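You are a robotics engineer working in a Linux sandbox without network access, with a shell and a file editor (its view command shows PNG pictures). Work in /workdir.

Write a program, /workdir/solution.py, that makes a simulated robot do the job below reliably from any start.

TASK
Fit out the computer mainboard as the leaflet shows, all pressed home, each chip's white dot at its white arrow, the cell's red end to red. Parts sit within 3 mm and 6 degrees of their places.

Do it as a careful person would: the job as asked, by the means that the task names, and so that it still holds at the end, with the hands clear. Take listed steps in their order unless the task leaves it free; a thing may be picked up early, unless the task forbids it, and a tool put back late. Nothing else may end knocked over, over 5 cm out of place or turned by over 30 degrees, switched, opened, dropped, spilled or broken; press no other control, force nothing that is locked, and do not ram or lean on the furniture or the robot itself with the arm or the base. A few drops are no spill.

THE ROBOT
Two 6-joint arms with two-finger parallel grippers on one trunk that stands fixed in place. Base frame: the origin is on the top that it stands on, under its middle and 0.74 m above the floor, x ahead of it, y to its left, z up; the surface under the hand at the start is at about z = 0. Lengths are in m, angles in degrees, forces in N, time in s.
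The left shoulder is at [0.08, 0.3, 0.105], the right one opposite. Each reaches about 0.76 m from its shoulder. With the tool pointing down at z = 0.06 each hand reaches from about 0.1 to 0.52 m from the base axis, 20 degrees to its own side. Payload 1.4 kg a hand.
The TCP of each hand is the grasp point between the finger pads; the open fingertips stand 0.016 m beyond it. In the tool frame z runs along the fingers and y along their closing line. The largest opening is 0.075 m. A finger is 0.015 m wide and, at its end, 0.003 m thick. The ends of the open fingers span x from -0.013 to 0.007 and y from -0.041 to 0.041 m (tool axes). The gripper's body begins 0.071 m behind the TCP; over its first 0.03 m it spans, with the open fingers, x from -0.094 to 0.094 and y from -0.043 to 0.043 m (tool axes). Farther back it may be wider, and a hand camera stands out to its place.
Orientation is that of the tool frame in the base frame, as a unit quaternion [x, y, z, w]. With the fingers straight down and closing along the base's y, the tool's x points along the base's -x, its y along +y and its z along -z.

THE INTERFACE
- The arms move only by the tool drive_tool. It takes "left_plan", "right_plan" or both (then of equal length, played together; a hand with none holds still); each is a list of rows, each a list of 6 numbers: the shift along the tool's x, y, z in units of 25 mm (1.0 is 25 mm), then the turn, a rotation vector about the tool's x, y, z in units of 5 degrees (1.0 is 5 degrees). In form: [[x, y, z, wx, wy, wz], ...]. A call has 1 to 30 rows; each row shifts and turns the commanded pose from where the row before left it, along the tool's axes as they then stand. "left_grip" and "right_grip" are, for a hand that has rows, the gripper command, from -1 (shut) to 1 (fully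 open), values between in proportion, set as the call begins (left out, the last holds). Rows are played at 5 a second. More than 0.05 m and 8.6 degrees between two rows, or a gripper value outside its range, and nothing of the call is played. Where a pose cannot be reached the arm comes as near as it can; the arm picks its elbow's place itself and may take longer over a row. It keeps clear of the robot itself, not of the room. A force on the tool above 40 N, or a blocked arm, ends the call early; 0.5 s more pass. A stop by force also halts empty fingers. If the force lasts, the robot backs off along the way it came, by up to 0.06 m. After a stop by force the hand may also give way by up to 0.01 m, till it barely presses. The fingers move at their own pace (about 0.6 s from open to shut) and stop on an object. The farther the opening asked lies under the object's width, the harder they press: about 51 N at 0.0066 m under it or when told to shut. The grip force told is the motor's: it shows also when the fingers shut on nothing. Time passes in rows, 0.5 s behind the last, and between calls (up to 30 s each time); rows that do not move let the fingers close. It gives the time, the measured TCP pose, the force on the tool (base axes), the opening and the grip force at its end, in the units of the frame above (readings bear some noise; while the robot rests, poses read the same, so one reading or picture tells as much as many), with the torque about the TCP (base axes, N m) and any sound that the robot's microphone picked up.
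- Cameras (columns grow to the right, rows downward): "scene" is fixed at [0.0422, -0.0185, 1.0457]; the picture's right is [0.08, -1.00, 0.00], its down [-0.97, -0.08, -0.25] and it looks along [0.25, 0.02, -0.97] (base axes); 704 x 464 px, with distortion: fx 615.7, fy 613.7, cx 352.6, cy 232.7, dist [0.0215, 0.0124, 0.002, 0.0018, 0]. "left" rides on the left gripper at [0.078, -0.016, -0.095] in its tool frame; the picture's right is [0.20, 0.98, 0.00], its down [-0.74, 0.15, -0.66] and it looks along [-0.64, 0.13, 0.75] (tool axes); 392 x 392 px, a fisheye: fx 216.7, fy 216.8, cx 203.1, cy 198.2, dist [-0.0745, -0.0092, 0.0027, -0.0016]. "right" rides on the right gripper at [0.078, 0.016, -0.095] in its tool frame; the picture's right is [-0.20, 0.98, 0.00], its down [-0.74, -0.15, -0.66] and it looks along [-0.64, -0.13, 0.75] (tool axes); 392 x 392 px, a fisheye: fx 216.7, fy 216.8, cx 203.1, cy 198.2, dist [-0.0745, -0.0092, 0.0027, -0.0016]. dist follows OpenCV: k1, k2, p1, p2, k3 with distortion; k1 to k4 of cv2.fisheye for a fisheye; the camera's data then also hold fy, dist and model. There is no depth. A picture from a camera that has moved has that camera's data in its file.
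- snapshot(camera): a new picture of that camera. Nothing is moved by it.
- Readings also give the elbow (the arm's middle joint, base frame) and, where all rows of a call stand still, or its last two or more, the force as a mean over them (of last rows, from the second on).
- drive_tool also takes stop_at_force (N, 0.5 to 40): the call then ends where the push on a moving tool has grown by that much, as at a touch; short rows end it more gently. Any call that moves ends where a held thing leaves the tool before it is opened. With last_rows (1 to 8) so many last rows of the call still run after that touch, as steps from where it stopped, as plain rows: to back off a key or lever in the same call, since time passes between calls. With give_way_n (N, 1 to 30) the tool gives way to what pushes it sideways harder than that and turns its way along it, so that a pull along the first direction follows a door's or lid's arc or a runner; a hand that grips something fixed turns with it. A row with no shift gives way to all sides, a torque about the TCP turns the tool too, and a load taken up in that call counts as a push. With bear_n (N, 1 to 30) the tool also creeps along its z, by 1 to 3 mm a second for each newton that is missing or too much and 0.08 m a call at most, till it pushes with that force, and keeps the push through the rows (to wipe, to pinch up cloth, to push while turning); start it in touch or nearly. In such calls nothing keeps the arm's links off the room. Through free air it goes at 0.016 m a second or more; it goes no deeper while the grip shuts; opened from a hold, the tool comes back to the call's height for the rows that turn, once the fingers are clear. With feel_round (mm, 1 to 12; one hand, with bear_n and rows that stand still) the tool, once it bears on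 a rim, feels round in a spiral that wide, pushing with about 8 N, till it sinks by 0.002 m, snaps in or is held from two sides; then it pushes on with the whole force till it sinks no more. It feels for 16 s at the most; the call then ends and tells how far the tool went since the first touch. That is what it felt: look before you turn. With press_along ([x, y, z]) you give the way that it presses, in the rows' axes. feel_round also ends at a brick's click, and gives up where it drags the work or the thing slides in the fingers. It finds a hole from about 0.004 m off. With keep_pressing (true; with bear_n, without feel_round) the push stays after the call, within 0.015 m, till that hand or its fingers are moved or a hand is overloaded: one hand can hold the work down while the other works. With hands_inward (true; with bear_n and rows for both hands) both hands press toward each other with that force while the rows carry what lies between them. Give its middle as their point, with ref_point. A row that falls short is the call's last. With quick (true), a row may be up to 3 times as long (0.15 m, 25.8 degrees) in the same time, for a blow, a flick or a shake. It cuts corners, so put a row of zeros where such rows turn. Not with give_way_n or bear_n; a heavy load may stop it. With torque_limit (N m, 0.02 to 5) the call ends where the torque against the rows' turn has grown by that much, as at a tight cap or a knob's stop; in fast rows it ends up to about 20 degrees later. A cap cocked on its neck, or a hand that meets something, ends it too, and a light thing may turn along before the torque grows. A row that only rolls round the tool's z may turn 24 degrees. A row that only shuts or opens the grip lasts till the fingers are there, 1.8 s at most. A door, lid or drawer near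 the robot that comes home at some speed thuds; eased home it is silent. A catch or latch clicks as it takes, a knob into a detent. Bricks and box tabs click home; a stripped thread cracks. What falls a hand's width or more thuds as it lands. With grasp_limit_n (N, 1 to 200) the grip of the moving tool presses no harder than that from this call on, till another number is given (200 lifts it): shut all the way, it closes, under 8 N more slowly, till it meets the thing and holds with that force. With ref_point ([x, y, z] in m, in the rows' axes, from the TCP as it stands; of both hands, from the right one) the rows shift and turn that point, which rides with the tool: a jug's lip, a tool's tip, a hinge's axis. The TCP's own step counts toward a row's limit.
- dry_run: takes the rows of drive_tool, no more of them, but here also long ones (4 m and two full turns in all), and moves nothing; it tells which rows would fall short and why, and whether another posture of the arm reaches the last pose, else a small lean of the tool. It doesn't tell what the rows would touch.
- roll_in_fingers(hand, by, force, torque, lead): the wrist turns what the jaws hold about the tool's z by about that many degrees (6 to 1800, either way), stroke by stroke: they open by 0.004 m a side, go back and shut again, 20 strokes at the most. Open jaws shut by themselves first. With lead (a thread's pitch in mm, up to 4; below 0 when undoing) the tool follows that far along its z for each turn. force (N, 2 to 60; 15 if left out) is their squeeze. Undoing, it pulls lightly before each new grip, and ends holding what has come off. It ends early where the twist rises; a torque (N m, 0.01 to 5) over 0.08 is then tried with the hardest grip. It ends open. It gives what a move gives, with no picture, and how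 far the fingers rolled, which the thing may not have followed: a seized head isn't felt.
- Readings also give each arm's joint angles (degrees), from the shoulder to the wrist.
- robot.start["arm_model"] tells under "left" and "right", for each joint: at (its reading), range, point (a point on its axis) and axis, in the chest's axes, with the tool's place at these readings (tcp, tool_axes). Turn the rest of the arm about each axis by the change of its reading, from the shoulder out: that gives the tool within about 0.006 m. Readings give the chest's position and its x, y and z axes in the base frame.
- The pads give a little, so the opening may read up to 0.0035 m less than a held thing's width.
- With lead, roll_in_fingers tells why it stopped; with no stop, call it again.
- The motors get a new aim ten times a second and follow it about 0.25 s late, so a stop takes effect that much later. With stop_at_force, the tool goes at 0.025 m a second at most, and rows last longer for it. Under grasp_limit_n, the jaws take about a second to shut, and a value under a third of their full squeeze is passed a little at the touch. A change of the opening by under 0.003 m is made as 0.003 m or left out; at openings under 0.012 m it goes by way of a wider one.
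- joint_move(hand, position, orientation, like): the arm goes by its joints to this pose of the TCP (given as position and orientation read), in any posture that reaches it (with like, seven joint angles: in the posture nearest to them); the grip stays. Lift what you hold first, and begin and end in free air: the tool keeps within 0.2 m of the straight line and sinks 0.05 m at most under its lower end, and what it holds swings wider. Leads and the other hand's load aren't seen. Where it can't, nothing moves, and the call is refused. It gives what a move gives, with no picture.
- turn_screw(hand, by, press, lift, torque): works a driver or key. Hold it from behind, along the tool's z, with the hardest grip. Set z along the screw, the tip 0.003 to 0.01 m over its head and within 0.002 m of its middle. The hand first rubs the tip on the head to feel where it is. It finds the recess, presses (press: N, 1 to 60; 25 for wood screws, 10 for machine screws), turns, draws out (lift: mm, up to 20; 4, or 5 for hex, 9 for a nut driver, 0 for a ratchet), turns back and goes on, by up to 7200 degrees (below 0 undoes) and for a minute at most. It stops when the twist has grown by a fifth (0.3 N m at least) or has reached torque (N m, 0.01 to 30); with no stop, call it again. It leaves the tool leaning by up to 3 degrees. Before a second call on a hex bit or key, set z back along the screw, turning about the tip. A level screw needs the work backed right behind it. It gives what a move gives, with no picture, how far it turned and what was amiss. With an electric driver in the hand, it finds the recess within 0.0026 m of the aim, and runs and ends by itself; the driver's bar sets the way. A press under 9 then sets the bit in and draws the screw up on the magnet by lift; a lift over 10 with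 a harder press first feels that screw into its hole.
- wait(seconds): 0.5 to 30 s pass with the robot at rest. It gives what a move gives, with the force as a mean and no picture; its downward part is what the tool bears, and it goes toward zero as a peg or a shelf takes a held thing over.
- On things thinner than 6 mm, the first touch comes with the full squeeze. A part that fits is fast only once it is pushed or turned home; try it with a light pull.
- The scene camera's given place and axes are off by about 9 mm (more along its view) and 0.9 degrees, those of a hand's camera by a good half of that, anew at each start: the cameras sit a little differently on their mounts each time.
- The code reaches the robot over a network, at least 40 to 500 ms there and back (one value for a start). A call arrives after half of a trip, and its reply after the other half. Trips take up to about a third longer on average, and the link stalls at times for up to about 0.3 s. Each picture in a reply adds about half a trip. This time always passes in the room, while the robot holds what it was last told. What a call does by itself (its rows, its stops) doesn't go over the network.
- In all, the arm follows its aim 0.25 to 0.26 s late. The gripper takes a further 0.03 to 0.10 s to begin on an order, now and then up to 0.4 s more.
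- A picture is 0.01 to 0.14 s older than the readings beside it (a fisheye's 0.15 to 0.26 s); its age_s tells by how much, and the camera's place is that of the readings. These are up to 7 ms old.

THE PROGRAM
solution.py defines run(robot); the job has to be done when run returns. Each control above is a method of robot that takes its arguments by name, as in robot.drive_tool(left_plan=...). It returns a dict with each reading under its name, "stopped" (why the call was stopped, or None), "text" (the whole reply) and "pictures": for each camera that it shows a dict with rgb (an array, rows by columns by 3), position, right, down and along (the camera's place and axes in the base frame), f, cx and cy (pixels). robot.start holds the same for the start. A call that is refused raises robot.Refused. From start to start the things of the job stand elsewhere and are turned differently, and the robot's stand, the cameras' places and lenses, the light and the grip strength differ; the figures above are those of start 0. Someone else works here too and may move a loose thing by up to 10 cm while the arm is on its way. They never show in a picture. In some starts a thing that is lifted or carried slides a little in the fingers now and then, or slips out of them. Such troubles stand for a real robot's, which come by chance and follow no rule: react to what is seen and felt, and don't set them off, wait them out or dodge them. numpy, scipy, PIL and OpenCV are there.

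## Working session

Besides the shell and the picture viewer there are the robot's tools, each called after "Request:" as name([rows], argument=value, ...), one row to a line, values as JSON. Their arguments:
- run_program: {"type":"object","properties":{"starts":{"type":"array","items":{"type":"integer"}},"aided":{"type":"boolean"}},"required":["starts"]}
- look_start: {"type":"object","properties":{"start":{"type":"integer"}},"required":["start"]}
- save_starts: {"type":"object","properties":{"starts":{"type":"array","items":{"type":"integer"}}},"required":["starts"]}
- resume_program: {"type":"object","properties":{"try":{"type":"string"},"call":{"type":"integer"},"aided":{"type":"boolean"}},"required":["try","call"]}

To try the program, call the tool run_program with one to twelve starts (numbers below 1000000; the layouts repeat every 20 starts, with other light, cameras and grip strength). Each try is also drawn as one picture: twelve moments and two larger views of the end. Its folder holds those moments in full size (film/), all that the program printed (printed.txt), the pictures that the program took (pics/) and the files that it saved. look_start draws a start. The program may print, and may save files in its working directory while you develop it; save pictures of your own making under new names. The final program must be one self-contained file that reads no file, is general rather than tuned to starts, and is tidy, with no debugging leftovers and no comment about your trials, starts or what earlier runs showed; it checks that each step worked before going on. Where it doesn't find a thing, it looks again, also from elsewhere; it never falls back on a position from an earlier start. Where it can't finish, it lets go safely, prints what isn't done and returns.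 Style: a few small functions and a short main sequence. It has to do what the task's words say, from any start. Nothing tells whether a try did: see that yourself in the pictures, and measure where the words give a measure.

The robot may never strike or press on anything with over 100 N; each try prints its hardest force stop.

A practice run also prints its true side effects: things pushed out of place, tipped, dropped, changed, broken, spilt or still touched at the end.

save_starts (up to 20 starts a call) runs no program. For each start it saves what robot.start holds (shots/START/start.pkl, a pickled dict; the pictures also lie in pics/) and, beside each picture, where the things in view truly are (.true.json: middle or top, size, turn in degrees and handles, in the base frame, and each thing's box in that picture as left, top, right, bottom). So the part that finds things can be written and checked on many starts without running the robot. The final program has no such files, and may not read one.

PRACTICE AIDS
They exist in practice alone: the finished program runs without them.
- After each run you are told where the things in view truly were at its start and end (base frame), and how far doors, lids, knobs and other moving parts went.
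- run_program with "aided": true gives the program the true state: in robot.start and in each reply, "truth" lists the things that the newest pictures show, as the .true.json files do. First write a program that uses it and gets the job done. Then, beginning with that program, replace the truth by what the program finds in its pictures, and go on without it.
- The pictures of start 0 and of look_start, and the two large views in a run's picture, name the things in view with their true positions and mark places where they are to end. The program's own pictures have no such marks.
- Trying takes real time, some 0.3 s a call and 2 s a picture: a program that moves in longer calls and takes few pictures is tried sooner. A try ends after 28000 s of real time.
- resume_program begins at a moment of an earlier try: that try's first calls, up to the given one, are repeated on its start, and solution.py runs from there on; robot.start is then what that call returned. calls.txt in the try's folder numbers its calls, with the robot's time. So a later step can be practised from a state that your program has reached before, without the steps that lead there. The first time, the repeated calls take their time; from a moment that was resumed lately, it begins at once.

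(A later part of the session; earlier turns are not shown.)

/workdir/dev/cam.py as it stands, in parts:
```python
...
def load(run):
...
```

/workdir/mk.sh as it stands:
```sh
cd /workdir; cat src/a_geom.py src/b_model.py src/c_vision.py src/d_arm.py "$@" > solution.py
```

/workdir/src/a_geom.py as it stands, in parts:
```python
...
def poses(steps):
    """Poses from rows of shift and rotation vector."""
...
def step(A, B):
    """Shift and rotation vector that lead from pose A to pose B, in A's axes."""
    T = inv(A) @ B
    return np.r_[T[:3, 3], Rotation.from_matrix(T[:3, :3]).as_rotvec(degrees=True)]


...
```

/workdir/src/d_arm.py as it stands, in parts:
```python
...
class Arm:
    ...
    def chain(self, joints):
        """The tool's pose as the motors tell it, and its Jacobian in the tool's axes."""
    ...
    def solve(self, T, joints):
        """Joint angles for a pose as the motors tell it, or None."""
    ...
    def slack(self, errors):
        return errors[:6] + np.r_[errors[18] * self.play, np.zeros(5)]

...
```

```bash
cd /workdir && cat src/c_vision.py && cat src/d_arm.py
```

```text
# ---------------------------------------------------------------- pictures

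class View:
    """A hand camera's picture, taken from the pose T past the hand's own parts."""

    def __init__(self, picture, T, hand):
        self.rgb, self.T, self.hand = picture['rgb'].astype(np.float32), T, hand
        self.focal, self.centre = np.array([picture['f'], picture['fy']]), np.array([picture['cx'], picture['cy']])
        self.bend = np.r_[picture['dist'][3::-1], 1]

    def pixels(self, local):
        """Where points, given in the camera's axes, show in the picture."""
        off_axis = np.hypot(local[..., 0], local[..., 1]) + 1e-9
        angle = np.minimum(np.arctan2(off_axis, local[..., 2]), 1.4)
        return local[..., :2] * (angle * np.polyval(self.bend, angle ** 2) / off_axis)[..., None] * self.focal + self.centre

    def project(self, points):
        return self.pixels(carry(inv(self.T), points))

    def rays(self, pixels):
        flat = (pixels - self.centre) / self.focal
        radius, angles = norm(flat, axis=-1, keepdims=True) + 1e-9, np.linspace(0, 1.4, 500)
        angle = np.interp(radius, angles * np.polyval(self.bend, angles ** 2), angles)
        return np.concatenate([flat * np.sin(angle) / radius, np.cos(angle)], -1) @ self.T[:3, :3].T

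    def shows(self, pixels):
        return ((norm((pixels - self.centre) / self.focal, axis=-1) < 0.93)
                & (pixels > 6).all(-1) & (pixels < np.array(self.rgb.shape[1::-1]) - 7).all(-1))


def sample(image, pixels, how=cv2.INTER_LINEAR):
    return cv2.remap(image, pixels.astype(np.float32), None, how)


def outline(view, targets, scene):
    """The targets' edge points that should show in the view: places, pixels, normals and colour steps."""
    points = np.vstack([carry(t.T, t.samples[:, :3]) for t in targets])
    along = np.vstack([t.samples[:, 3:] @ t.T[:3, :3].T for t in targets])
    own = np.vstack([t.colours for t in targets])
    pixels = view.project(points)
    tangent = view.project(points + 0.1 * along) - pixels
    keep = view.shows(pixels) & (norm(tangent, axis=1) > 0.04)
    points, own, pixels, tangent = points[keep], own[keep], pixels[keep], tangent[keep]
    normal = tangent[:, ::-1] * [-1, 1] / norm(tangent, axis=1, keepdims=True)
    beside = pixels[:, None] + normal[:, None] * np.array([-1.6, -0.25, 0.25, 1.6])[:, None]
    depth, colour = cast(scene + view.hand, view.T[:3, 3], view.rays(beside).reshape(-1, 3))
    depth, colour = depth.reshape(-1, 4) - norm(points - view.T[:3, 3], axis=1)[:, None], colour.reshape(-1, 4, 3)
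    change = colour[:, 2] - colour[:, 1]
    contrast = norm(change, axis=1)
    mine = ((colour[:, 1:3] == own[:, None]).all(2) & (abs(depth[:, 1:3]) < 3)).any(1) & (depth[:, 1:3].min(1) > -3)
    keep = mine & (contrast > 35) & (norm(colour[:, [0, 3]] - colour[:, [1, 2]], axis=2).max(1) < 0.3 * contrast)
    return points[keep], pixels[keep], normal[keep], change[keep]


def agreement(gradient, change, penalty):
    """How much of a colour gradient goes the way of the expected colour step."""
    along = (gradient * change).sum(-1) / norm(change, axis=-1)
    return along - penalty * np.sqrt(np.maximum((gradient ** 2).sum(-1) - along ** 2, 0))


def measure(view, pixels, normal, change, reach):
    """How far along its normal each edge really lies, and how clearly it shows."""
    offsets = np.arange(-reach - 2.5, reach + 2.6, 0.5)
    line = pixels[:, None] + normal[:, None] * offsets[:, None]
    profile = np.mean([sample(view.rgb, line + k * normal[:, None, ::-1] * [1, -1], cv2.INTER_CUBIC) for k in (-1, 0, 1)], 0)
    taps = np.arange(-4, 5)[None] * 0.5
    kernel = taps * np.exp(-taps ** 2)
    kernel /= (kernel * taps).sum()
    offsets, change = offsets[4:-4], change[:, None]
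    clear = agreement(cv2.filter2D(profile, -1, kernel)[:, 4:-4], change, 0.7)
    steep = agreement(cv2.filter2D(np.maximum(profile / 255, 0) ** 2.2, -1, kernel)[:, 4:-4], change, 0)
    peak = (steep[:, 1:-1] >= steep[:, :-2]) & (steep[:, 1:-1] > steep[:, 2:])
    worth = np.minimum(clear, 0.15 * norm(change, axis=2) + 0.2 * clear) * np.exp(-0.5 * (offsets / reach) ** 2)
    worth = np.where(peak, worth[:, 1:-1], -1)
    i, j = np.arange(len(worth)), worth.argmax(1) + 1
    a, b, c = steep[i, j - 1], steep[i, j], steep[i, j + 1]
    return offsets[j] + 0.25 * (a - c) / np.minimum(a - 2 * b + c, -1e-9), np.where(worth.max(1) > 0, clear[i, j], 0)


def evolve(score, trials, spread, rounds):
    """The best of the trial steps after some rounds of crossing and shaking the best ones."""
    rng = np.random.default_rng(0)
    for k in range(rounds):
        best = trials[np.argsort(-score(trials, k))[:40]]
        a, b, c = (best[rng.integers(0, n, 700)] for n in (10, 40, 40))
        trials = np.vstack([best, a + 0.5 * (b - c) + rng.multivariate_normal(np.zeros(6), spread, 700) * 0.1 * 0.8 ** k])
    return best[0]


def rough_step(views, targets, scene, pivot, spread):
    """The step about the pivot, within the spread, that lays the targets' outline on the pictures' edges."""
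    rng = np.random.default_rng(0)
    outlines = [outline(view, targets, scene) for view in views]
    blurs = (5, 4, 3, 2.5, 2, 1.5, 1.2)

    def score(trials, k):
        total = -0.02 * (trials @ inv(spread) * trials).sum(1)
        for view, (points, _, normal, change) in zip(views, outlines):
            i = rng.permutation(len(points))[:300]
            if len(i):
                pixels = view.pixels(carry(inv(view.T) @ pivot @ poses(trials) @ inv(pivot), points[i]))
                soft = cv2.GaussianBlur(view.rgb, (0, 0), blurs[k])
                gradient = (sample(soft, pixels + normal[i]) - sample(soft, pixels - normal[i])) * blurs[k] / 2
                total += np.clip(agreement(gradient, change[i], 0.5), 0, 12).mean(1)
        return total

    return evolve(score, rng.multivariate_normal(np.zeros(6), spread, 3000), spread, len(blurs))


def align(views, targets, scene, pivot, spread, rough=False):
    """Fit the targets to the edges in the views, by one step about the pivot with the given covariance.

    Gives the step, its remaining covariance, and the share and number of the edge points that then fit.
    """
    before = [t.T for t in targets]
    total = rough_step(views, targets, scene, pivot, spread) if rough else np.zeros(6)
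    left, fits = spread, np.zeros(0, bool)
    for reach in (4, 3, 2, 2):
        moved = pivot @ poses(total)
        for target, T in zip(targets, before):
            target.T = moved @ inv(pivot) @ T
        rows = []
        for view in views:
            points, pixels, normal, change = outline(view, targets, scene)
            if len(points):
                shifted = view.project(carry(pivot @ poses(total + 0.01 * np.eye(6)) @ inv(moved), points))
                rows.append(np.c_[((shifted - pixels) * normal).sum(2).T / 0.01,
                                  np.transpose(measure(view, pixels, normal, change, reach))])
        if not rows:
            break
        slopes, off, clear = np.vstack(rows)[:, :6], *np.vstack(rows)[:, 6:].T
        more = np.zeros(6)
        for width in reach * np.array([1, 0.5, 0.3, 0.2]):
            weight = np.clip(clear / 12, 0, 1) ** 2 / (1 + ((off - slopes @ more) / width) ** 2) ** 2
            left = inv(slopes.T @ (slopes * weight[:, None]) + inv(spread))
            more = left @ (slopes.T @ (weight * off) - inv(spread) @ total)
        total, fits = total + more, (abs(off - slopes @ more) < 0.7) & (clear > 3)
    for target, T in zip(targets, before):
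        target.T = T
    return total, left, fits.sum() / max(len(fits), 1), fits.sum()


def spread_of(*sigmas):
    return np.diag(np.square(sigmas, dtype=float))


# ---------------------------------------------------------------- arms

def upright(x, y, z, yaw, lean=0):
    """The tool pointing down, turned by yaw and leaning about its closing line."""
    return pose(x, y, z, rz=yaw) @ pose(ry=180 + lean)


def pose_from(place, turn):
    T = np.eye(4)
    T[:3, :3], T[:3, 3] = turn.as_matrix(), np.multiply(place, 1000)
    return T


class Arm:
    """An arm whose joint offsets, wrist error, stand and base-joint play are learnt from each picture."""

    JITTER = spread_of(0.5, 0.5, 0.5, 0.2, 0.2, 0.2)

    def __init__(self, robot, side, scene):
        self.robot, self.side, self.scene = robot, side, scene
        model, chest = robot.start['arm_model'][side], robot.start['chest position']
        self.used = np.flatnonzero(np.any(model['axis'], axis=1))
        self.zero, self.limits, axes, points = (np.array(model[k], float)[self.used] for k in ('at', 'range', 'axis', 'point'))
        self.axes, self.points = axes / norm(axes, axis=1, keepdims=True), (points + chest) * 1000
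        self.tool = pose_from(np.add(model['tcp'], chest), Rotation.from_matrix(np.transpose(model['tool_axes'])))
        self.stand, self.errors, self.local = np.eye(4), np.r_[np.zeros(18), -0.12], np.eye(4)
        self.doubt = spread_of(*[1.5] * 6, 2, 2, 2, 0.4, 0.4, 0.4, 8, 8, 3, 0.5, 0.5, 1, 0.04)
        self.joints, self.play, self.views, self.load = self.zero, 0, [], []
        self.note(robot.start)
        self.aim = self.read
        self.mount = inv(self.read) @ self.camera(robot.start['pictures'][side])

    @staticmethod
    def camera(picture):
        return pose_from(picture['position'], Rotation.from_matrix(np.transpose([picture[k] for k in ('right', 'down', 'along')])))

    def chain(self, joints):
        """The tool's pose as the motors tell it, and its Jacobian in the tool's axes."""
        links = poses(np.c_[np.zeros((6, 3)), self.axes * (joints - self.zero)[:, None]])
        links[:, :3, 3] = self.points - np.einsum('nij,nj->ni', links[:, :3, :3], self.points)
        for i in range(1, 6):
            links[i] = links[i - 1] @ links[i]
        T = links[5] @ self.tool
        axes = np.einsum('nij,nj->ni', links[:, :3, :3], self.axes)
        levers = T[:3, 3] - np.einsum('nij,nj->ni', links[:, :3, :3], self.points) - links[:, :3, 3]
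        return T, np.c_[np.radians(np.cross(axes, levers)) @ T[:3, :3], axes @ T[:3, :3]].T

    def solve(self, T, joints):
        """Joint angles for a pose as the motors tell it, or None."""
        for _ in range(25):
            reached, jacobian = self.chain(joints)
            miss = step(reached, T)
            if abs(miss).max() < 0.005:
                return np.r_[joints[:5], (joints[5] + 180) % 360 - 180]
            change = np.linalg.solve(jacobian.T @ jacobian + 1e-4 * np.eye(6), jacobian.T @ miss)
            joints = joints + change * min(1, 40 / abs(change).max())
        return None

    def slack(self, errors):
        return errors[:6] + np.r_[errors[18] * self.play, np.zeros(5)]

    def model(self, errors):
        return poses(errors[12:18]) @ self.stand @ self.chain(self.joints + self.slack(errors))[0] @ poses(errors[6:12])

    def joints_for(self, T, margin=1.0):
        """The readings at which the tool truly has the pose T, or None where that is out of reach."""
        told = inv(poses(self.errors[12:18]) @ self.stand) @ T @ inv(poses(self.errors[6:12]) @ self.local)
        swing = np.degrees(np.arctan2(*(told[1::-1, 3] - self.points[0, 1::-1])))
        roll = (swing - np.degrees(np.arctan2(-told[0, 1], told[1, 1])) + 180) % 360 - 180
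        joints = self.solve(told, np.array([swing, 25, 78, 77, 90, roll]))
        if joints is not None:
            joints = joints - self.slack(self.errors)
            if (joints > self.limits[:, 0] + margin).all() and (joints < self.limits[:, 1] - margin).all():
                return joints
        return None

    def note(self, reply):
        """Take in a reply's readings."""
        self.reply, side = reply, self.side
        self.read = pose_from(reply[side + '_position'], Rotation.from_quat(reply[side + '_orientation']))
        joints = self.solve(self.read, np.array(reply[side + '_joint angles'])[self.used])
        self.play, self.joints = np.clip(self.play + (joints[0] - self.joints[0]) / 0.15, -1, 1), joints
        self.opening = reply[side + '_opening'] * 1000
        self.force = np.array(reply.get(side + '_mean force', reply[side + '_ft_force']))
        self.T = self.model(self.errors) @ self.local

    def drive(self, aim, opening=None, pace=30, rest=2, **options):
        """Move the commanded pose straight to `aim`; tells whether it got there without a stop."""
        ends = [self.solve(T, self.joints) for T in (self.aim, aim)]
        ends = [self.joints if q is None else q for q in ends]
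        turn = max(norm(step(self.aim, aim)[3:]), abs(ends[1] - ends[0])[5])
        n = int(np.ceil(max(norm(aim[:3, 3] - self.aim[:3, 3]) / pace, turn / 6.5, 0.1)))
        path = [self.aim]
        for share in np.arange(1, n) / n:
            path.append(self.chain(ends[0] + share * (ends[1] - ends[0]))[0] if turn > 20
                        else self.aim @ poses(share * step(self.aim, aim)))
            path[-1][:3, 3] = self.aim[:3, 3] + share * (aim[:3, 3] - self.aim[:3, 3])
        path += [aim] * (1 + rest)
        rows = [(step(A, B) / [25, 25, 25, 5, 5, 5]).round(6).tolist() for A, B in zip(path, path[1:])]
        if opening is not None:
            options[self.side + '_grip'] = float(np.clip(opening / 37.5 - 1, -1, 1))
        for i in range(0, len(rows), 30):
            self.note(self.robot.drive_tool(**{self.side + '_plan': rows[i:i + 30]}, **options))
            if self.reply['stopped'] or 'out of reach' in self.reply['text'] or 'bear_n' in options:
                self.aim = self.read
                return False
        self.aim = aim
        return True

    def go(self, T, **options):
        joints = self.joints_for(T, 0)
        if joints is None:
            raise Trouble('out of reach')
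        if norm(self.aim[:3, 3] - self.read[:3, 3]) > 8 and norm(self.force) < 5:
            self.aim = self.read
        return self.drive(self.chain(joints)[0], **options)

    def shift(self, by, **options):
        """Move the command by so many mm along the board's axes."""
        return self.drive(self.aim @ pose(*np.dot(by, self.T[:3, :3])), **options)

    def settle(self, T, within=(0.4, 0.4, 0.7), tries=6):
        """Work the tool to the pose T against the joints' friction."""
        for _ in range(tries):
            if (abs(T[:3, 3] - self.T[:3, 3]) < within).all() and norm(step(self.T, T)[3:]) < 0.7:
                return True
            self.drive(self.aim @ inv(self.T) @ T, rest=1)
        return False

    def snap(self):
        picture = self.robot.snapshot(camera=self.side)['pictures'][self.side]
        return View(picture, self.T @ self.mount, hand_at(self.T, self.opening))

    def put(self, view, T):
        view.T = T @ self.mount
        view.hand = hand_at(T, self.opening) + [Thing(part.solids, T @ held) for part, held in self.load]

    def look(self, view=None):
        """Take a picture, and learn from the known things in it where the hand truly is."""
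        view, guess = view or self.snap(), self.model(self.errors)
        slopes = np.transpose([step(guess, self.model(self.errors + 0.01 * e)) for e in np.eye(19)]) / 0.01
        spread = slopes @ self.doubt @ slopes.T + self.JITTER
        known = [thing for thing in self.scene if thing.T is not None]
        self.put(view, guess)
        off, left, view.fit, view.count = align([view], known, known, guess, spread, np.trace(spread) > 6)
        if view.fit > 0.4:
            gain = self.doubt @ slopes.T @ inv(spread)
            self.errors = self.errors - gain @ off
            self.doubt = self.doubt - gain @ (spread - left) @ gain.T
            self.T = guess @ inv(poses(off))
            self.local = inv(self.model(self.errors)) @ self.T
        self.put(view, self.T)
        self.views.append(view)
        return view

    def fit_fingers(self, views):
        """Set the camera's place on the hand by where the fingers show."""
        known = [thing for thing in self.scene if thing.T is not None]
        offs = []
        for view in views:
            hand, view.hand = view.hand, []
            off, _, fit, _ = align([view], hand[:2], known + hand, hand[2].T, spread_of(4, 4, 4, 0.1, 0.1, 0.1), True)
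            offs.append(off)
            print('fingers', off.round(2), round(fit, 2))
            view.hand = hand
        self.mount = inv(poses(np.median(offs, 0))) @ self.mount
```

```bash
cd /workdir && cat dev/rec.py dev/ex5.py dev/fake.py dev/lib.py
```

```text
import pickle, time
np.set_printoptions(precision=2, suppress=True, linewidth=180)
LOG=[]
class Rec:
    def __init__(s,robot): s.robot=robot; s.start=robot.start; s.Refused=robot.Refused
    def __getattr__(s,name):
        def call(**kw):
            r=getattr(s.robot,name)(**kw); LOG.append((name,kw,r)); return r
        return call
def dump(**extra):
    pickle.dump((LOG,extra),open('log.pkl','wb'))
def packed(views):
    return [dict(rgb=v.rgb.astype(np.uint8),T=v.T,tool=v.hand[2].T,open=2*norm(v.hand[1].T[:3,3]-v.hand[2].T[:3,3]),fit=getattr(v,'fit',0),count=getattr(v,'count',0),tag=getattr(v,'tag',''),f=v.focal,c=v.centre,bend=v.bend) for v in views]
def extra_text(r):
    return ' | '.join(l for l in r['text'].split('\n') if not l.startswith(('time','left_','right_','chest','left joints','right joints')))
REST={'processor':(30,232,0),'video chip':(-40,320,0),'clock crystal':(-110,320,0),'system chip':(-40,232,0),'letters chip':(30,320,0),'sound chip':(100,232,0),'right port chip':(100,320,0),'left port chip':(-110,232,180)}
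def run(robot):
    robot=Rec(robot); P={}
    def part(n,solids,T,home,grip,width,high):
        t=Thing(solids,T); t.home,t.grip,t.width,t.high=home,grip,width,high; P[n]=t
    for n,c in CHIPS.items(): part(n,chip_shape(*c[2:]),pose(REST[n][0],REST[n][1]+.3,28.8,rz=REST[n][2]),pose(c[0],c[1],37),(0,0,-3.6),16,4)
    for i in range(4): part('memory%d'%i,memory_shape(),pose(-1-39.08*i,-255.7,14,ry=-3.57)@pose(z=21),pose(-22*i,-95,50),(-1.25,0,-10),4,5)
    part('cell',cell_shape(),pose(114.7,-235.5,26.9),pose(52.1,-68.1,38.2),(0,0,-2),15,12)
    part('fuse',fuse_shape(),pose(118.3,-320.9,27.3),pose(-50,-23,35),(0,0,-3),6,7)
    scene=[Thing(board_shape(),pose()),Thing(bench_shape(),pose())]+list(P.values())
    known=lambda:[t for t in scene if t.T is not None]
    L,R=Arm(robot,'left',scene),Arm(robot,'right',scene)
    tr={t['name']:np.array(t['centre'])*1000 for t in robot.start['truth']}
    kit=tr['processor chip']-[30,232,24] if 'processor chip' in tr else tr['computer mainboard']*[1,1,0]
    for A in (L,R): A.stand=pose(*-kit); A.note(robot.start)
    def say(A,tag,rel=''):
        print('%-8s n=%d t=%.0f'%(tag,len(LOG),A.reply['time']),rel if len(rel) else A.T[:3,3],'a-r',(A.aim-A.read)[:3,3],'F',A.force,'o %.1f'%A.opening,extra_text(A.reply))
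    def look(A,tag=''):
        T=A.T; v=A.look(); v.tag=tag; print('  look',tag,step(T,A.T),'%.2f %d'%(v.fit,v.count)); return v
    def inhand(A,v,c,held):
        hand,v.hand=v.hand,v.hand[:3]; c.T=A.T@held
        off,_,fit,n=align([v],[c],known(),c.T,spread_of(.6,.7,.4,1,.3,.6)); c.T=None; v.hand=hand
        print('  in hand',off,'%.2f %d'%(fit,n)); return held@poses(off)
    def seat(v,c,tag):
        c.T=c.home; off,_,fit,n=align([v],[c],known(),c.T,spread_of(1,.3,2,2,2,2),True); print('  SEAT',tag,off,'%.2f %d'%(fit,n)); c.T=c.home@poses(off)
    def do(A,name,dx,dy,how):
        c=P[name]; yaw=-90 if A is L else 90; print('=====',name,dx,dy,how)
        for lean in (0,-8,-16,-24,-32):
            G=pose(*c.grip)@upright(0,0,0,yaw,lean)@pose(z=-16.4)
            T0=pose(*c.T[:3,3])@G
            if all(A.joints_for(T,3) is not None for T in (T0,c.home@G,pose(z=35)@c.home@G)): break
        else: print('far'); return
        print('lean',lean)
        A.go(pose(z=45)@T0,opening=c.width+12); look(A)
        A.go(pose(z=14)@T0); v=look(A,'pre')
        off,_,fit,n=align([v],[c],known(),c.T,spread_of(1,1,.05,.05,.05,1)); print('  part',off,'%.2f %d'%(fit,n))
        A.settle(pose(z=4)@T0,(1,1,2),3); A.settle(T0,(.7,.7,.5)); A.drive(A.aim,opening=0,rest=4); say(A,'grip',step(T0,A.T)[:3])
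        held=inv(A.T)@pose(*c.T[:3,3]); held[1,3]=inv(G)[1,3]; c.T=None; A.load=[(c,held)]
        A.shift((0,0,32)); v=look(A,'lifted'); inhand(A,v,c,held); say(A,'lifted')
        home=pose(dx,dy)@c.home
        A.go(pose(z=30)@home@inv(held)); A.go(pose(z=c.high+8)@home@inv(held)); v=look(A,'high'); inhand(A,v,c,held)
        A.settle(pose(z=c.high+3)@home@inv(held),(1,1,1.5),3); v=look(A,'over'); held=inhand(A,v,c,held)
        A.settle(pose(z=c.high+1.5)@home@inv(held),(.3,.4,1.5),8); rel=lambda:step(c.home,A.T@held); say(A,'over',rel())
        if how=='feel':
            A.drive(A.aim,rest=2,bear_n=25,feel_round=3,press_along=(-A.T[2,:3]).tolist()); say(A,'feel',rel())
            A.drive(A.aim,rest=3); say(A,'rest',rel())
        elif how=='bear':
            A.drive(A.aim,rest=20,bear_n=25,press_along=(-A.T[2,:3]).tolist()); say(A,'bear',rel())
            A.drive(A.aim,rest=3); say(A,'rest',rel())
        else:
            A.shift((0,0,-c.high-5),pace=2); say(A,'down',rel())
            for k in (2,-4,6,-8,4): A.shift((k,0,0),pace=2); say(A,'wiggle',rel())
            for k in range(6):
                A.shift((0,0,-8),pace=3); say(A,'push',rel())
                if A.reply['stopped'] or 'heard' in A.reply['text'] or A.force[2]>30: break
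            A.drive(A.read@pose(z=1),pace=8); say(A,'ease',rel())
        v=look(A,'in'); inhand(A,v,c,held); A.load=[]
        A.drive(A.aim,opening=c.width+9,rest=3); A.shift((0,0,25)); seat(look(A,'after'),c,'after'); say(A,'after')
        A.shift((0,0,15))
    try:
        for A,s in ((L,1),(R,-1)):
            A.go(upright(-10,s*230,100,0) if s>0 else upright(40,-230,100,0)); A.fit_fingers([A.snap()])
            for a in ((-20,s*110,110,0),(-40,s*90,90,-90*s),(-20,s*260,110,0)):
                A.go(upright(*a),opening=75); look(A)
        for a in (('system chip',0,0,'feel'),('processor',1.3,0,'feel'),('letters chip',0,0,'bear'),('video chip',-1.3,0,'own'),('right port chip',0,2,'feel'),('sound chip',0,0,'own'),('clock crystal',0,0,'feel')): do(L,*a)
        L.go(upright(-20,280,130,0),opening=75)
        for nm in ('modulator can','heat sink'):
            if nm in tr:
                c=tr[nm]-kit
                for yaw,lean,dz in ((0,0,0),(45,0,0),(90,0,0),(-45,0,0),(-90,0,0),(-60,-25,-5),(0,-25,-5),(60,-25,-5),(120,-25,-5),(135,0,0)):
                    T=pose(c[0],c[1],62+dz)@upright(0,0,0,yaw,lean)@pose(-25)
                    if R.joints_for(T,5) is not None and R.go(T): look(R,nm)
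                R.go(upright(-20,-260,110,0))
        for a in (('memory0',0,0,'feel'),('memory1',0,0,'own'),('memory2',1.2,0,'feel'),('memory3',0,0,'bear'),('fuse',0,0,'feel'),('cell',0,0,'feel')): do(R,*a)
        R.go(upright(-20,-280,130,0),opening=75)
    finally:
        dump(left=packed(L.views),right=packed(R.views))
# a stand-in robot that only checks that the program runs
import sys,pickle,numpy as np
from scipy.spatial.transform import Rotation
sys.path.insert(0,'/workdir'); import os; os.chdir('/workdir/tmp')
import solution as S
class Fake:
    class Refused(Exception): pass
    def __init__(s,n):
        import json; s.start=pickle.load(open('/workdir/shots/%d/start.pkl'%n,'rb')); s.start['truth']=sum([json.load(open('/workdir/shots/%d/pics/000_%s.true.json'%(n,c)))['things'] for c in ('scene','left','right')],[]); s.r=dict(s.start); s.arms={k:S.Arm(s,k,[]) for k in ('left','right')}; s.T={k:a.read for k,a in s.arms.items()}
    def drive_tool(s,**kw):
        for k in s.T:
            for row in kw.get(k+'_plan',[]):
                assert np.linalg.norm(row[:3])<=2 and np.linalg.norm(row[3:])<=1.72,row
                s.T[k]=s.T[k]@S.poses(np.array(row)*[25,25,25,5,5,5]); a=s.arms[k]; q=a.solve(s.T[k],a.joints)
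                if q is None or (q<a.limits[:,0]).any() or (q>a.limits[:,1]).any(): print('FAKE: row out of reach',s.T[k][:3,3],q)
                if q is not None: a.joints=q
            s.r[k+'_position']=s.T[k][:3,3]/1000; s.r[k+'_orientation']=Rotation.from_matrix(s.T[k][:3,:3]).as_quat(); s.r[k+'_joint angles']=np.insert(s.arms[k].joints,2,0)
            if k+'_grip' in kw: s.r[k+'_opening']=0.0375*(kw[k+'_grip']+1)
        return dict(s.r,stopped=None,text='')
    def snapshot(s,camera): return s.start
S.align=lambda *a,**k:(np.zeros(6),a[4],0.0,0)
S.run(Fake(int(sys.argv[1])))
import sys,pickle,json,glob,copy,time
def _load(*names):
    for n in names: exec(compile(open('/workdir/src/%s.py'%n).read(),n,'exec'),globals())
_load('a_geom','c_vision')
np.set_printoptions(precision=2,suppress=True,linewidth=180)
def cam_pose(p):
    T=np.eye(4); T[:3,:3]=Rotation.from_matrix(np.array([p['right'],p['down'],p['along']]).T).as_matrix(); T[:3,3]=np.array(p['position'])*1000; return T
def tool_pose(r,side):
    T=np.eye(4); T[:3,:3]=Rotation.from_quat(r[side+'_orientation']).as_matrix(); T[:3,3]=np.array(r[side+'_position'])*1000; return T
def show(view,gamma=0.7): return (255*(np.clip(view.rgb[...,::-1],0,255)/255.)**gamma).astype(np.uint8)
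def draw(view,targets,scene,sc=3,crop=None,gamma=0.7):
    im=cv2.resize(show(view,gamma),None,fx=sc,fy=sc,interpolation=cv2.INTER_CUBIC)
    P,uv,n,dc=outline(view,targets,scene)
    if len(P):
        d,s=measure(view,uv,n,dc,2)
        for a,e,q in zip(uv,d,s): cv2.circle(im,tuple(int(z) for z in ((a+0.5)*sc-0.5).round()),1,(0,255,255) if abs(e)<0.7 and q>3 else (0,0,255),-1)
    if crop: x,y,w,h=crop; im=im[int(y*sc):int((y+h)*sc),int(x*sc):int((x+w)*sc)]
    return im
def sheet(rows):
    n=max(len(r) for r in rows); return np.vstack([np.hstack(r+[np.zeros_like(rows[0][0])]*(n-len(r))) for r in rows])
def grid(ims,n): return sheet([ims[i:i+n] for i in range(0,len(ims),n)])
def zoom(v,P,half,n=300,gamma=0.7,up=(0,0,1),things=(),label=None):
    P=np.array(P,float); t=v.T[:3,3]; d=P-t; L=norm(d); d/=L
    r=np.cross(d,up)
    if norm(r)<0.2: r=np.cross(d,[1,0,0])
    r/=norm(r); w=np.cross(d,r)
    g=np.linspace(-half,half,n); W=P+g[None,:,None]*r+g[:,None,None]*w
    im=sample(show(v,gamma),v.project(W.reshape(-1,3)).reshape(n,n,2),cv2.INTER_LANCZOS4)
    for th in things:
        Q=carry(th.T,th.samples[:,:3])-t; ray=Q/norm(Q,axis=1)[:,None]; vis=cast(list(things)+v.hand,t,ray)[0]>norm(Q,axis=1)-1
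        s=L/(Q@d); x=(Q@r*s+half)/(2*half)*(n-1); y=(Q@w*s+half)/(2*half)*(n-1)
        for a,b,k in zip(x[vis],y[vis],s[vis]):
            if k>0 and 0<=a<n-2 and 0<=b<n-2: im[int(round(b)):int(round(b))+2,int(round(a)):int(round(a))+2]=(255,0,255)
    cv2.putText(im,label or '%.0f %.0f %.0f'%tuple(t-P),(2,12),0,.4,(0,255,255),1)
    return im
def best_views(B,P,k,minang=14):
    c=[]; P=np.array(P,float)
    for v in B:
        uv=v.project(P[None]); Q=P-v.T[:3,3]
        if not v.shows(uv)[0] or norm(uv-v.centre)>175: continue
        if (cast(v.hand,v.T[:3,3],v.rays(uv+np.array([[0,0],[12,0],[-12,0],[0,12],[0,-12]])))[0]<norm(Q)).any(): continue
        c.append((norm(Q)*getattr(v,'dull',1),v))
    c.sort(key=lambda a:a[0]); out=[]
    for _,v in c:
        d=v.T[:3,3]-P; d/=norm(d)
        if all(d@e<np.cos(np.radians(minang)) for e,_ in out): out.append((d,v))
    return [v for _,v in out[:k]]
def shapefit(groups,build,p,free,reaches=(4,3,3,2,2,2,2,2),prior=3.0):
    """groups: dicts(views, scene, pivot, spread, X); build(p,view,g)->targets (Things) before the group's motion X."""
    for reach in reaches:
        H=np.eye(len(free))/prior**2; b=np.zeros(len(free)); keep=[]; res=[]
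        for g in groups:
            g.setdefault('x',np.zeros(6)); JP=[];JC=[];D=[];S=[]
            for v in g['views']:
                X=g['pivot']@poses(g['x'])@inv(g['pivot'])
                tg=build(p,v,g)
                for t in tg: t.T=X@t.T
                P,uv,n,dc=outline(v,tg,g['scene']+tg)
                if len(P)<3: continue
                d,s=measure(v,uv,n,dc,reach)
                allP=np.vstack([carry(t.T,t.samples[:,:3]) for t in tg])
                from scipy.spatial import cKDTree
                idx=cKDTree(allP).query(P)[1]
                if '_W' not in p or p['_W'][0]!=(id(g),id(v),reach,str(p.get('_it'))):pass
                Wt=[]
                for t in tg:
                    for so in t.solids: Wt.append(edge_weights(so))
                cols=[]
                for k in free:
                    q=dict(p); q[k]+=0.01; t2=build(q,v,g); j=0; out=[]
                    for t in t2:
                        for so in t.solids: out.append(carry(X@t.T,Wt[j]@so.corners)); j+=1
                    cols.append(((v.project(np.vstack(out)[idx])-uv)*n).sum(1)/0.01)
                JP.append(np.array(cols).T); D.append(d); S.append(s)
                JC.append(((v.project(carry(g['pivot']@poses(g['x']+0.01*np.eye(6))@inv(g['pivot'])@inv(X),P))-uv)*n).sum(2).T/0.01)
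            if not D: continue
            Jp,Jc,d,s=np.vstack(JP),np.vstack(JC),np.concatenate(D),np.concatenate(S)
            w=np.clip(s/12,0,1)**2/(1+(d/(0.25*reach))**2)**2; res.append(abs(d)[s>3])
            Pi=inv(g['spread']); A=inv(Jc.T@(Jc*w[:,None])+Pi); Cc=Jc.T@(Jp*w[:,None]); bc=Jc.T@(w*d)-Pi@g['x']
            H+=Jp.T@(Jp*w[:,None])-Cc.T@A@Cc; b+=Jp.T@(w*d)-Cc.T@A@bc; keep.append((g,A,Cc,bc))
        x=np.linalg.solve(H,b)
        for k,dx in zip(free,x): p[k]+=dx
        for g,A,Cc,bc in keep: g['x']=g['x']+A@(bc-Cc@x)
    res=np.concatenate(res); sd=np.sqrt(np.diag(inv(H)))*0.5
    print('median %.3f n %d'%(np.median(res),len(res))); print(', '.join('%s=%.2f%s'%(k,p[k],'(%.1f)'%e if e>0.15 else '') for k,e in zip(free,sd)))
def edge_weights(so):
    if not hasattr(so,'_W'):
        W=np.zeros((len(so.samples),len(so.corners)))
        for r,s in zip(W,so.samples):
            rel=so.corners-s[:3]; t=rel@s[3:]; on=np.flatnonzero(norm(rel-t[:,None]*s[3:],axis=1)<1e-4)
            i,j=on[t[on].argmin()],on[t[on].argmax()]; r[i]=t[j]/(t[j]-t[i]); r[j]=1-r[i]
        so._W=W
    return so._W
_load('b_model','d_arm')
def unpack(d):
    v=View.__new__(View); v.rgb=d['rgb'].astype(np.float32); v.T=d['T']; v.focal,v.centre,v.bend=d['f'],d['c'],d['bend']; v.hand=hand_at(d['tool'],d['open']); v.open=d['open']; v.tool=d['tool']; v.tag=d['tag']; v.fit=d['fit']; v.count=d['count']; return v
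def load_views(run):
    LOG,ex=pickle.load(open('/workdir/runs/%s/log.pkl'%run,'rb'))
    return {k:[unpack(d) for d in ex[k]] for k in ('left','right')}
def all_views():
    out=[]
    for run in ('003_start0','004_start14','004_start18','005_start14'):
        for side,ds in pickle.load(open('/workdir/tmp/%s.pkl'%run,'rb')).items():
            last=[]
            for d in ds:
                v=unpack(d); v.run=run; v.side=side; v.start=int(run.split('start')[1]); v.dull=1 if (v.start,side) in ((0,'left'),(14,'right'),(18,'right'),(18,'left')) else 1.2
                if any(abs(step(v.T,T)).max()<7 for T in last): continue
                last.append(v.T); out.append(v)
    return out
def truth(start):
    T=json.load(open('/workdir/shots/%d/pics/000_scene.true.json'%start))['things']
    for c in ('left','right'): T+=json.load(open('/workdir/shots/%d/pics/000_%s.true.json'%(start,c)))['things']
    return T
```

```bash
cd /workdir && python - <<'E'
s=open('src/d_arm.py').read()
old=s[s.index("        ends = [self.solve(T, self.joints) for T in (self.aim, aim)]"):s.index("        path += [aim] * (1 + rest)")]
new='''        path = self.path(aim, pace)
'''
s=s.replace(old,new)
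s=s.replace('''    def drive(self, aim,''','''    def allows(self, joints, margin=0.0):
        return joints is not None and (joints > self.limits[:, 0] + margin).all() and (joints < self.limits[:, 1] - margin).all()

    def path(self, aim, pace):
        """Poses from the commanded one toward `aim`: on a straight line if the arm can follow that, else by its joints."""
        first, last = (self.joints if q is None else q for q in (self.solve(T, self.joints) for T in (self.aim, aim)))
        whole = step(self.aim, aim)
        turn = max(norm(whole[3:]), abs(last - first)[5])
        n = int(np.ceil(max(norm(whole[:3]) / pace, turn / 6.5, 0.1)))
        shares = np.arange(n) / n
        between = [first + share * (last - first) for share in shares]
        bent = [self.aim] + [self.chain(joints)[0] for joints in between[1:]]
        straight = [T.copy() if turn > 20 else self.aim @ poses(share * whole) for T, share in zip(bent, shares)]
        for T, share in zip(straight, shares):
            T[:3, 3] = self.aim[:3, 3] + share * (aim[:3, 3] - self.aim[:3, 3])
        if turn > 20 and not all(self.allows(self.solve(T, joints)) for T, joints in zip(straight[1:], between[1:])):
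            return bent
        return straight

    def drive(self, aim,''')
s=s.replace('''            joints = joints - self.slack(self.errors)
            if (joints > self.limits[:, 0] + margin).all() and (joints < self.limits[:, 1] - margin).all():
                return joints
        return None
''','''            joints = joints - self.slack(self.errors)
        return joints if self.allows(joints, margin) else None
''')
open('src/d_arm.py','w').write(s)
E
sh mk.sh dev/rec.py dev/ex5.py; for n in 3 7 5; do python dev/fake.py $n 2>&1 | grep -c FAKE; python dev/fake.py $n 2>&1 | grep -E "FAKE|Error|far|Trace" | head -5 | cut -c1-200; done
```

```text
0
0
3
FAKE: row out of reach [410.17 -98.06  93.88] None
FAKE: row out of reach [410.17 -98.06  93.88] None
FAKE: row out of reach [410.17 -98.06  93.88] None
Traceback (most recent call last):
TypeError: 'NoneType' object is not subscriptable
```

```bash
cd /workdir && sed -i "s/print('FAKE: row out of reach',s.T\[k\]\[:3,3\],q)/print('FAKE: row out of reach',s.T[k][:3,3],q,a.joints,np.round(row,2))/" dev/fake.py && python dev/fake.py 5 2>&1 | grep -B3 -A12 FAKE | head -40 | cut -c1-250; python - <<'E'
import pickle
s=pickle.load(open('/workdir/shots/5/start.pkl','rb'))
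print(s['arm_model']['right'])
E
```

```text
  look after [-0. -0. -0. -0.  0. -0.] 0.00 0
  SEAT after [0. 0. 0. 0. 0. 0.] 0.00 0
after    n=190 t=0 [ 48.   -23.33  78.88] a-r [ 0.  0. -0.] F [ 0.2 -0.7 -0.5] o 25.0 
FAKE: row out of reach [410.17 -98.06  93.88] None [ 46.62  60.01  24.77  77.32  73.74 -40.92] [-0.24 -0.   -0.55 -0.    0.   -0.  ]
FAKE: row out of reach [410.17 -98.06  93.88] None [ 46.62  60.01  24.77  77.32  73.74 -40.92] [ 0. -0.  0. -0.  0. -0.]
FAKE: row out of reach [410.17 -98.06  93.88] None [ 46.62  60.01  24.77  77.32  73.74 -40.92] [ 0. -0.  0. -0.  0. -0.]
Traceback (most recent call last):
  File "/workdir/dev/fake.py", line 22, in <module>
    S.run(Fake(int(sys.argv[1])))
    ~~~~~^^^^^^^^^^^^^^^^^^^^^^^^
  File "/workdir/solution.py", line 617, in run
    for a in (('system chip',0,0,'feel'),('processor',1.3,0,'feel'),('letters chip',0,0,'bear'),('video chip',-1.3,0,'own'),('right port chip',0,2,'feel'),('sound chip',0,0,'own'),('clock crystal',0,0,'feel')): do(L,*a)
                                                                                                                                                                                                                   ~~^^^^^^
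  File "/workdir/solution.py", line 611, in do
    A.shift((0,0,15))
    ~~~~~~~^^^^^^^^^^
  File "/workdir/solution.py", line 489, in shift
    return self.drive(self.aim @ pose(*np.dot(by, self.T[:3, :3])), **options)
{'at': [0.35, 26.7, 0.0, 73.51, 81.93, 89.77, 0.46], 'range': [[-148.0, 173.0], [-88.0, 118.0], [0.0, 0.0], [2.0, 175.0], [-88.0, 88.0], [2.0, 178.0], [-118.0, 118.0]], 'point': [[0.06, -0.3, -0.0409], [0.08, -0.2999, 0.0], [0.08, -0.2999, 0.0], [0.1986, -0.2991, 0.2359], [0.4504, -0.2976, 0.2515], [0.4871, -0.2974, 0.1761], [0.4463, -0.2975, 0.1423]], 'axis': [[0.0, 0.0, 1.0], [-0.0061, 1.0, 0.0], [0.0, 0.0, 0.0], [-0.0061, 1.0, 0.0], [-0.0061, 1.0, 0.0], [-0.9993, -0.0061, 0.0373], [-0.0373, 0.0037, -0.9993]], 'slides': [False, False, False, False, False, False, False], 'tcp': [0.3974, -0.2969, 0.013], 'tool_axes': [[-0.9993, 0.002, 0.0373], [0.0021, 1.0, 0.0037], [-0.0373, 0.0037, -0.9993]]}
```

Request:
run_program(starts=[3,7], aided=true)

```text
start 3: the program ran to its end; ended at 904 s after 484 calls; force stops 0; side effects: none; picture: runs/007_start3/film.png
truly, at the start (base frame, m): processor chip middle [0.393, 0.258, 0.024], turned -90.0 degrees; video chip middle [0.323, 0.346, 0.024], turned -90.0 degrees; clock crystal middle [0.253, 0.346, 0.024], turned -90.0 degrees; red-spot program chip middle [0.323, 0.258, 0.024], turned -90.0 degrees; blue-spot program chip middle [0.393, 0.346, 0.024], turned -90.0 degrees; sound chip middle [0.463, 0.258, 0.024], turned -90.0 degrees; port chip middle [0.463, 0.346, 0.024], turned -90.0 degrees; port chip middle [0.253, 0.258, 0.024], turned 90.0 degrees; clock cell middle [0.477, -0.209, 0.027], turned -90.0 degrees; ceramic fuse middle [0.482, -0.294, 0.026], turned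 -90.0 degrees; modulator can middle [0.451, -0.401, 0.012], turned -131.0 degrees; memory module middle [0.243, -0.229, 0.024], turned -90.0 degrees; memory module middle [0.282, -0.229, 0.024], turned -90.0 degrees; memory module middle [0.321, -0.229, 0.024], turned -90.0 degrees; memory module middle [0.36, -0.229, 0.024], turned -90.0 degrees; heat sink middle [0.263, -0.325, 0.021], turned -105.0 degrees
truly, at the end (base frame, m): 
-0.01  0.06 -0.12 -0.02] 0.55 656
  in hand [-0. -0. -0.  0. -0. -0.] 0.07 1
over     n=440 t=813 [-0.67  0.32  7.73 -0.17 -0.    0.01] a-r [-6.73  5.69 11.04] F [-0.9 -1.1 -1.1] o 0.0 stops so far: 1
feel     n=441 t=832 [ 0.64  0.13  3.77  0.08 -0.89 -0.8 ] a-r [0. 0. 0.] F [-1.02 -0.13  9.94] o 0.0 the right tool went since the first touch: [0.0001, 0.0001, 0.0] | stops so far: 1
rest     n=442 t=834 [ 0.54  0.12  3.67  0.08 -0.89 -0.64] a-r [0.1 0.  0.1] F [-2.43 -1.7  11.26] o 0.0 stops so far: 1
  look in [-0.15  0.8  -1.01  0.07  0.12 -0.27] 0.50 597
  in hand [-0. -0. -0.  0. -0. -0.] 0.14 2
  look after [ 0.2  -0.39  0.87 -0.08 -0.05  0.14] 0.53 567
  SEAT after [-0.01  0.03  1.28  0.28  0.    0.01] 0.09 3
after    n=446 t=839 [-48.96 -15.43  43.96] a-r [-0.1  -4.73 30.29] F [-4.29 -4.77 -0.95] o 15.2 stops so far: 1
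===== cell 0 0 feel
lean -8
  look  [ 0.21  0.13 -0.42 -0.55  0.31 -0.33] 0.47 337
  look pre [-0.13  0.03 -0.23  0.06  0.02 -0.03] 0.48 278
  part [ 0.15 -0.43 -0.    0.    0.    0.  ] 0.55 24
grip     n=460 t=862 [ 0.13 -0.45  1.71] a-r [-3.93 -0.36 -0.78] F [-0.49 -0.41 -0.07] o 19.8 stops so far: 1
  look lifted [ 0.52 -0.96  1.05  0.25 -0.06 -0.09] 0.46 216
  in hand [-0.38 -0.33 -0.13  0.21  0.    0.03] 0.47 20
lifted   n=462 t=864 [ 115.77 -238.14   40.04] a-r [-2.57  0.2  29.21] F [ -7.01  -2.86 -13.63] o 19.8 stops so far: 1
  look high [ 0.36 -0.3  -0.9  -0.19  0.19  0.07] 0.43 423
  in hand [-0.02  0.02  0.   -0.   -0.   -0.01] 0.17 5
  look over [-0.34  0.12  0.05 -0.03  0.01  0.05] 0.41 373
  in hand [-0.15  0.04 -0.    0.   -0.   -0.03] 0.17 5
over     n=476 t=884 [-0.59  0.07 12.75  0.04  0.17 -0.  ] a-r [-1.45  0.09  2.22] F [0.  0.3 0.6] o 12.9 stops so far: 1
feel     n=477 t=891 [ 1.74  1.66  3.23  2.08 -2.67 -0.08] a-r [0. 0. 0.] F [ 2.33  2.44 10.14] o 12.9 the right tool went since the first touch: [0.0004, -0.0003, -0.005] | stops so far: 1 | stopped in row 3 (right hand): it sank and bears again, or is held from two sides; the commanded pose is now the measured one
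rest     n=478 t=892 [ 1.77  1.71  3.13  2.08 -2.67 -0.08] a-r [ 0.  -0.1  0.1] F [-0.04  0.41  1.05] o 12.9 stops so far: 1
  look in [ 0.32 -0.14 -0.    0.02 -0.15 -0.03] 0.42 361
  in hand [ 0.01  0.01  0.   -0.   -0.   -0.  ] 0.22 5
  look after [-0.  0.  0.  0.  0. -0.] 0.39 400
  SEAT after [ 2.23 -0.06 -0.58  0.6  -0.07 -0.75] 0.76 35
after    n=482 t=897 [ 53.53 -68.91  75.81] a-r [0.1  0.74 2.99] F [-2.87 -2.18 -1.31] o 23.7 stops so far: 1

start 7: the program ran to its end; ended at 720 s after 474 calls; force stops 0; side effects: none; picture: runs/007_start7/film.png
truly, at the start (base frame, m): processor chip middle [0.393, 0.258, 0.024], turned -90.0 degrees; video chip middle [0.323, 0.346, 0.024], turned -90.0 degrees; clock crystal middle [0.253, 0.346, 0.024], turned -90.0 degrees; red-spot program chip middle [0.323, 0.258, 0.024], turned -90.0 degrees; blue-spot program chip middle [0.393, 0.346, 0.024], turned -90.0 degrees; sound chip middle [0.463, 0.258, 0.024], turned -90.0 degrees; port chip middle [0.463, 0.346, 0.024], turned -90.0 degrees; port chip middle [0.253, 0.258, 0.024], turned 90.0 degrees; clock cell middle [0.477, -0.209, 0.027], turned -90.0 degrees; ceramic fuse middle [0.482, -0.294, 0.026], turned -90.0 degrees; modulator can middle [0.263, -0.321, 0.023], turned 101.0 degrees; memory module middle [0.243, -0.229, 0.024], turned -90.0 degrees; memory module middle [0.282, -0.229, 0.024], turned -90.0 degrees; memory module middle [0.321, -0.229, 0.024], turned -90.0 degrees; memory module middle [0.36, -0.229, 0.024], turned -90.0 degrees; heat sink middle [0.525, -0.296, 0.01], turned 84.0 degrees
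truly, at the end (base frame, m): processor chip middle [0.42, 0.188, 0.034], turned -90.0 degrees; video chip middle [0.326, 0.401, 0.024], turned -90.0 degrees; clock crystal middle [0.256, 0.402, 0.024], turned -90.0 degrees; red-spot program chip middle [0.365, 0.197, 0.035], turned -90.0 degrees; blue-spot program chip middle [0.365, 0.137, 0.033], turned -91.0 degrees; sound chip middle [0.465, 0.312, 0.024], turned -90.0 degrees; port chip middle [0.256, 0.312, 0.024], turned 88.0 degrees; clock cell middle [0.478, -0.155, 0.027], turned -90.0 degrees; ceramic fuse middle [0.481, -0.24, 0.026], turned -90.0 degrees; modulator can middle [0.263, -0.266, 0.023], turned 101.0 degrees; memory module middle [0.293, -0.015, 0.045], turned -89.0 degrees; memory module middle [0.312, -0.013, 0.033], turned -87.0 degrees; memory module middle [0.334, -0.019, 0.033], turned -90.0 degrees; memory module middle [0.359, -0.015, 0.036], turned -79.0 degrees; heat sink middle [0.525, -0.296, 0.01], turned 84.0 degrees; monitor plug middle [0.351, 0.503, 0.006], turned -90.0 degrees
 -0. -0.] 0.11 65
  in hand [ 0. -0.  0. -0.  0.  0.] 0.10 1
lifted   n=416 t=618 [ 116.69 -320.69   68.84] a-r [-4.22 -5.22 52.02] F [ 0.   -0.52 -2.05] o 0.0 stops so far: 1
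  look high [ 0.  0.  0. -0. -0.  0.] 0.17 229
  in hand [-0.01  0.02  0.   -0.01  0.   -0.  ] 0.50 6
  look over [ 0. -0.  0.  0. -0.  0.] 0.17 217
  in hand [-0.01  0.   -0.    0.    0.   -0.  ] 0.14 2
over     n=429 t=633 [ 0.02  0.62 10.05  0.09 -0.01 -0.01] a-r [ 0.55 -0.09 -2.59] F [1.1 1.6 0.3] o 0.0 stops so far: 1
feel     n=430 t=651 [ 0.72  1.93  1.09  0.08 -1.    0.28] a-r [0. 0. 0.] F [-1.77 -0.32  9.86] o 0.0 the right tool went since the first touch: [0.0003, 0.0, 0.0] | stops so far: 1
rest     n=431 t=652 [ 0.76  1.72  1.22  0.01 -0.91  0.32] a-r [-0.7  0.7 -0.1] F [-2.91 -3.46 10.25] o 0.0 stops so far: 1
  look in [ 0. -0.  0.  0.  0. -0.] 0.22 273
  in hand [-0.02 -0.   -0.    0.    0.   -0.  ] 0.14 2
  look after [-0. -0.  0. -0.  0. -0.] 0.22 256
  SEAT after [-0.01  0.   -0.   -0.   -0.    0.  ] 0.00 0
after    n=435 t=656 [-44.23 -15.39  54.04] a-r [-6.82 -5.69 20.87] F [-5.21 -6.26 -1.73] o 15.0 stops so far: 1
===== cell 0 0 feel
lean 0
  look  [ 0.  0.  0. -0.  0.  0.] 0.24 133
  look pre [ 0. -0.  0. -0. -0. -0.] 0.20 109
  part [-0.01 -0.   -0.   -0.    0.    0.  ] 0.00 0
grip     n=449 t=673 [0.19 1.07 1.3 ] a-r [2.11 1.57 0.78] F [-2.77 -1.05 -0.7 ] o 0.0 stops so far: 1
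  look lifted [ 0.  0.  0. -0.  0. -0.] 0.20 131
  in hand [-0.  0.  0.  0. -0.  0.] 0.03 1
lifted   n=451 t=674 [ 114.52 -235.17   68.52] a-r [-0.31  1.38  4.22] F [-2.81 -0.52 -1.8 ] o 0.0 stops so far: 1
  look high [0. 0. 0. 0. 0. 0.] 0.30 325
  in hand [-0.  0.  0.  0.  0.  0.] 0.00 0
  look over [ 0. -0.  0.  0.  0.  0.] 0.29 300
  in hand [ 0. -0.  0.  0. -0. -0.] 0.00 0
over     n=466 t=691 [-0.65 -1.27 11.   -0.34  0.36 -0.28] a-r [0.95 1.38 2.43] F [-3.8 -4.1 -1.8] o 0.0 stops so far: 1
feel     n=467 t=709 [ 1.38 -1.34 -3.3  -0.41 -0.69  0.48] a-r [0. 0. 0.] F [-1.77  0.17  9.78] o 0.0 the right tool went since the first touch: [0.0005, 0.0, 0.0] | stops so far: 1
rest     n=468 t=711 [ 1.45 -1.33 -3.18 -0.49 -0.61  0.48] a-r [-0.1  0.  -0.1] F [-4.32 -3.37 10.15] o 0.0 stops so far: 1
  look in [ 0.  0.  0. -0. -0. -0.] 0.31 254
  in hand [ 0. -0. -0. -0.  0. -0.] 0.05 1
  look after [ 0. -0.  0. -0.  0.  0.] 0.29 225
  SEAT after [ 0. -0.  0.  0.  0.  0.] 0.00 0
after    n=472 t=714 [ 60.06 -62.31  49.68] a-r [-7.78 -6.8  22.98] F [-6.45 -5.25  1.06] o 24.0 stops so far: 1
```

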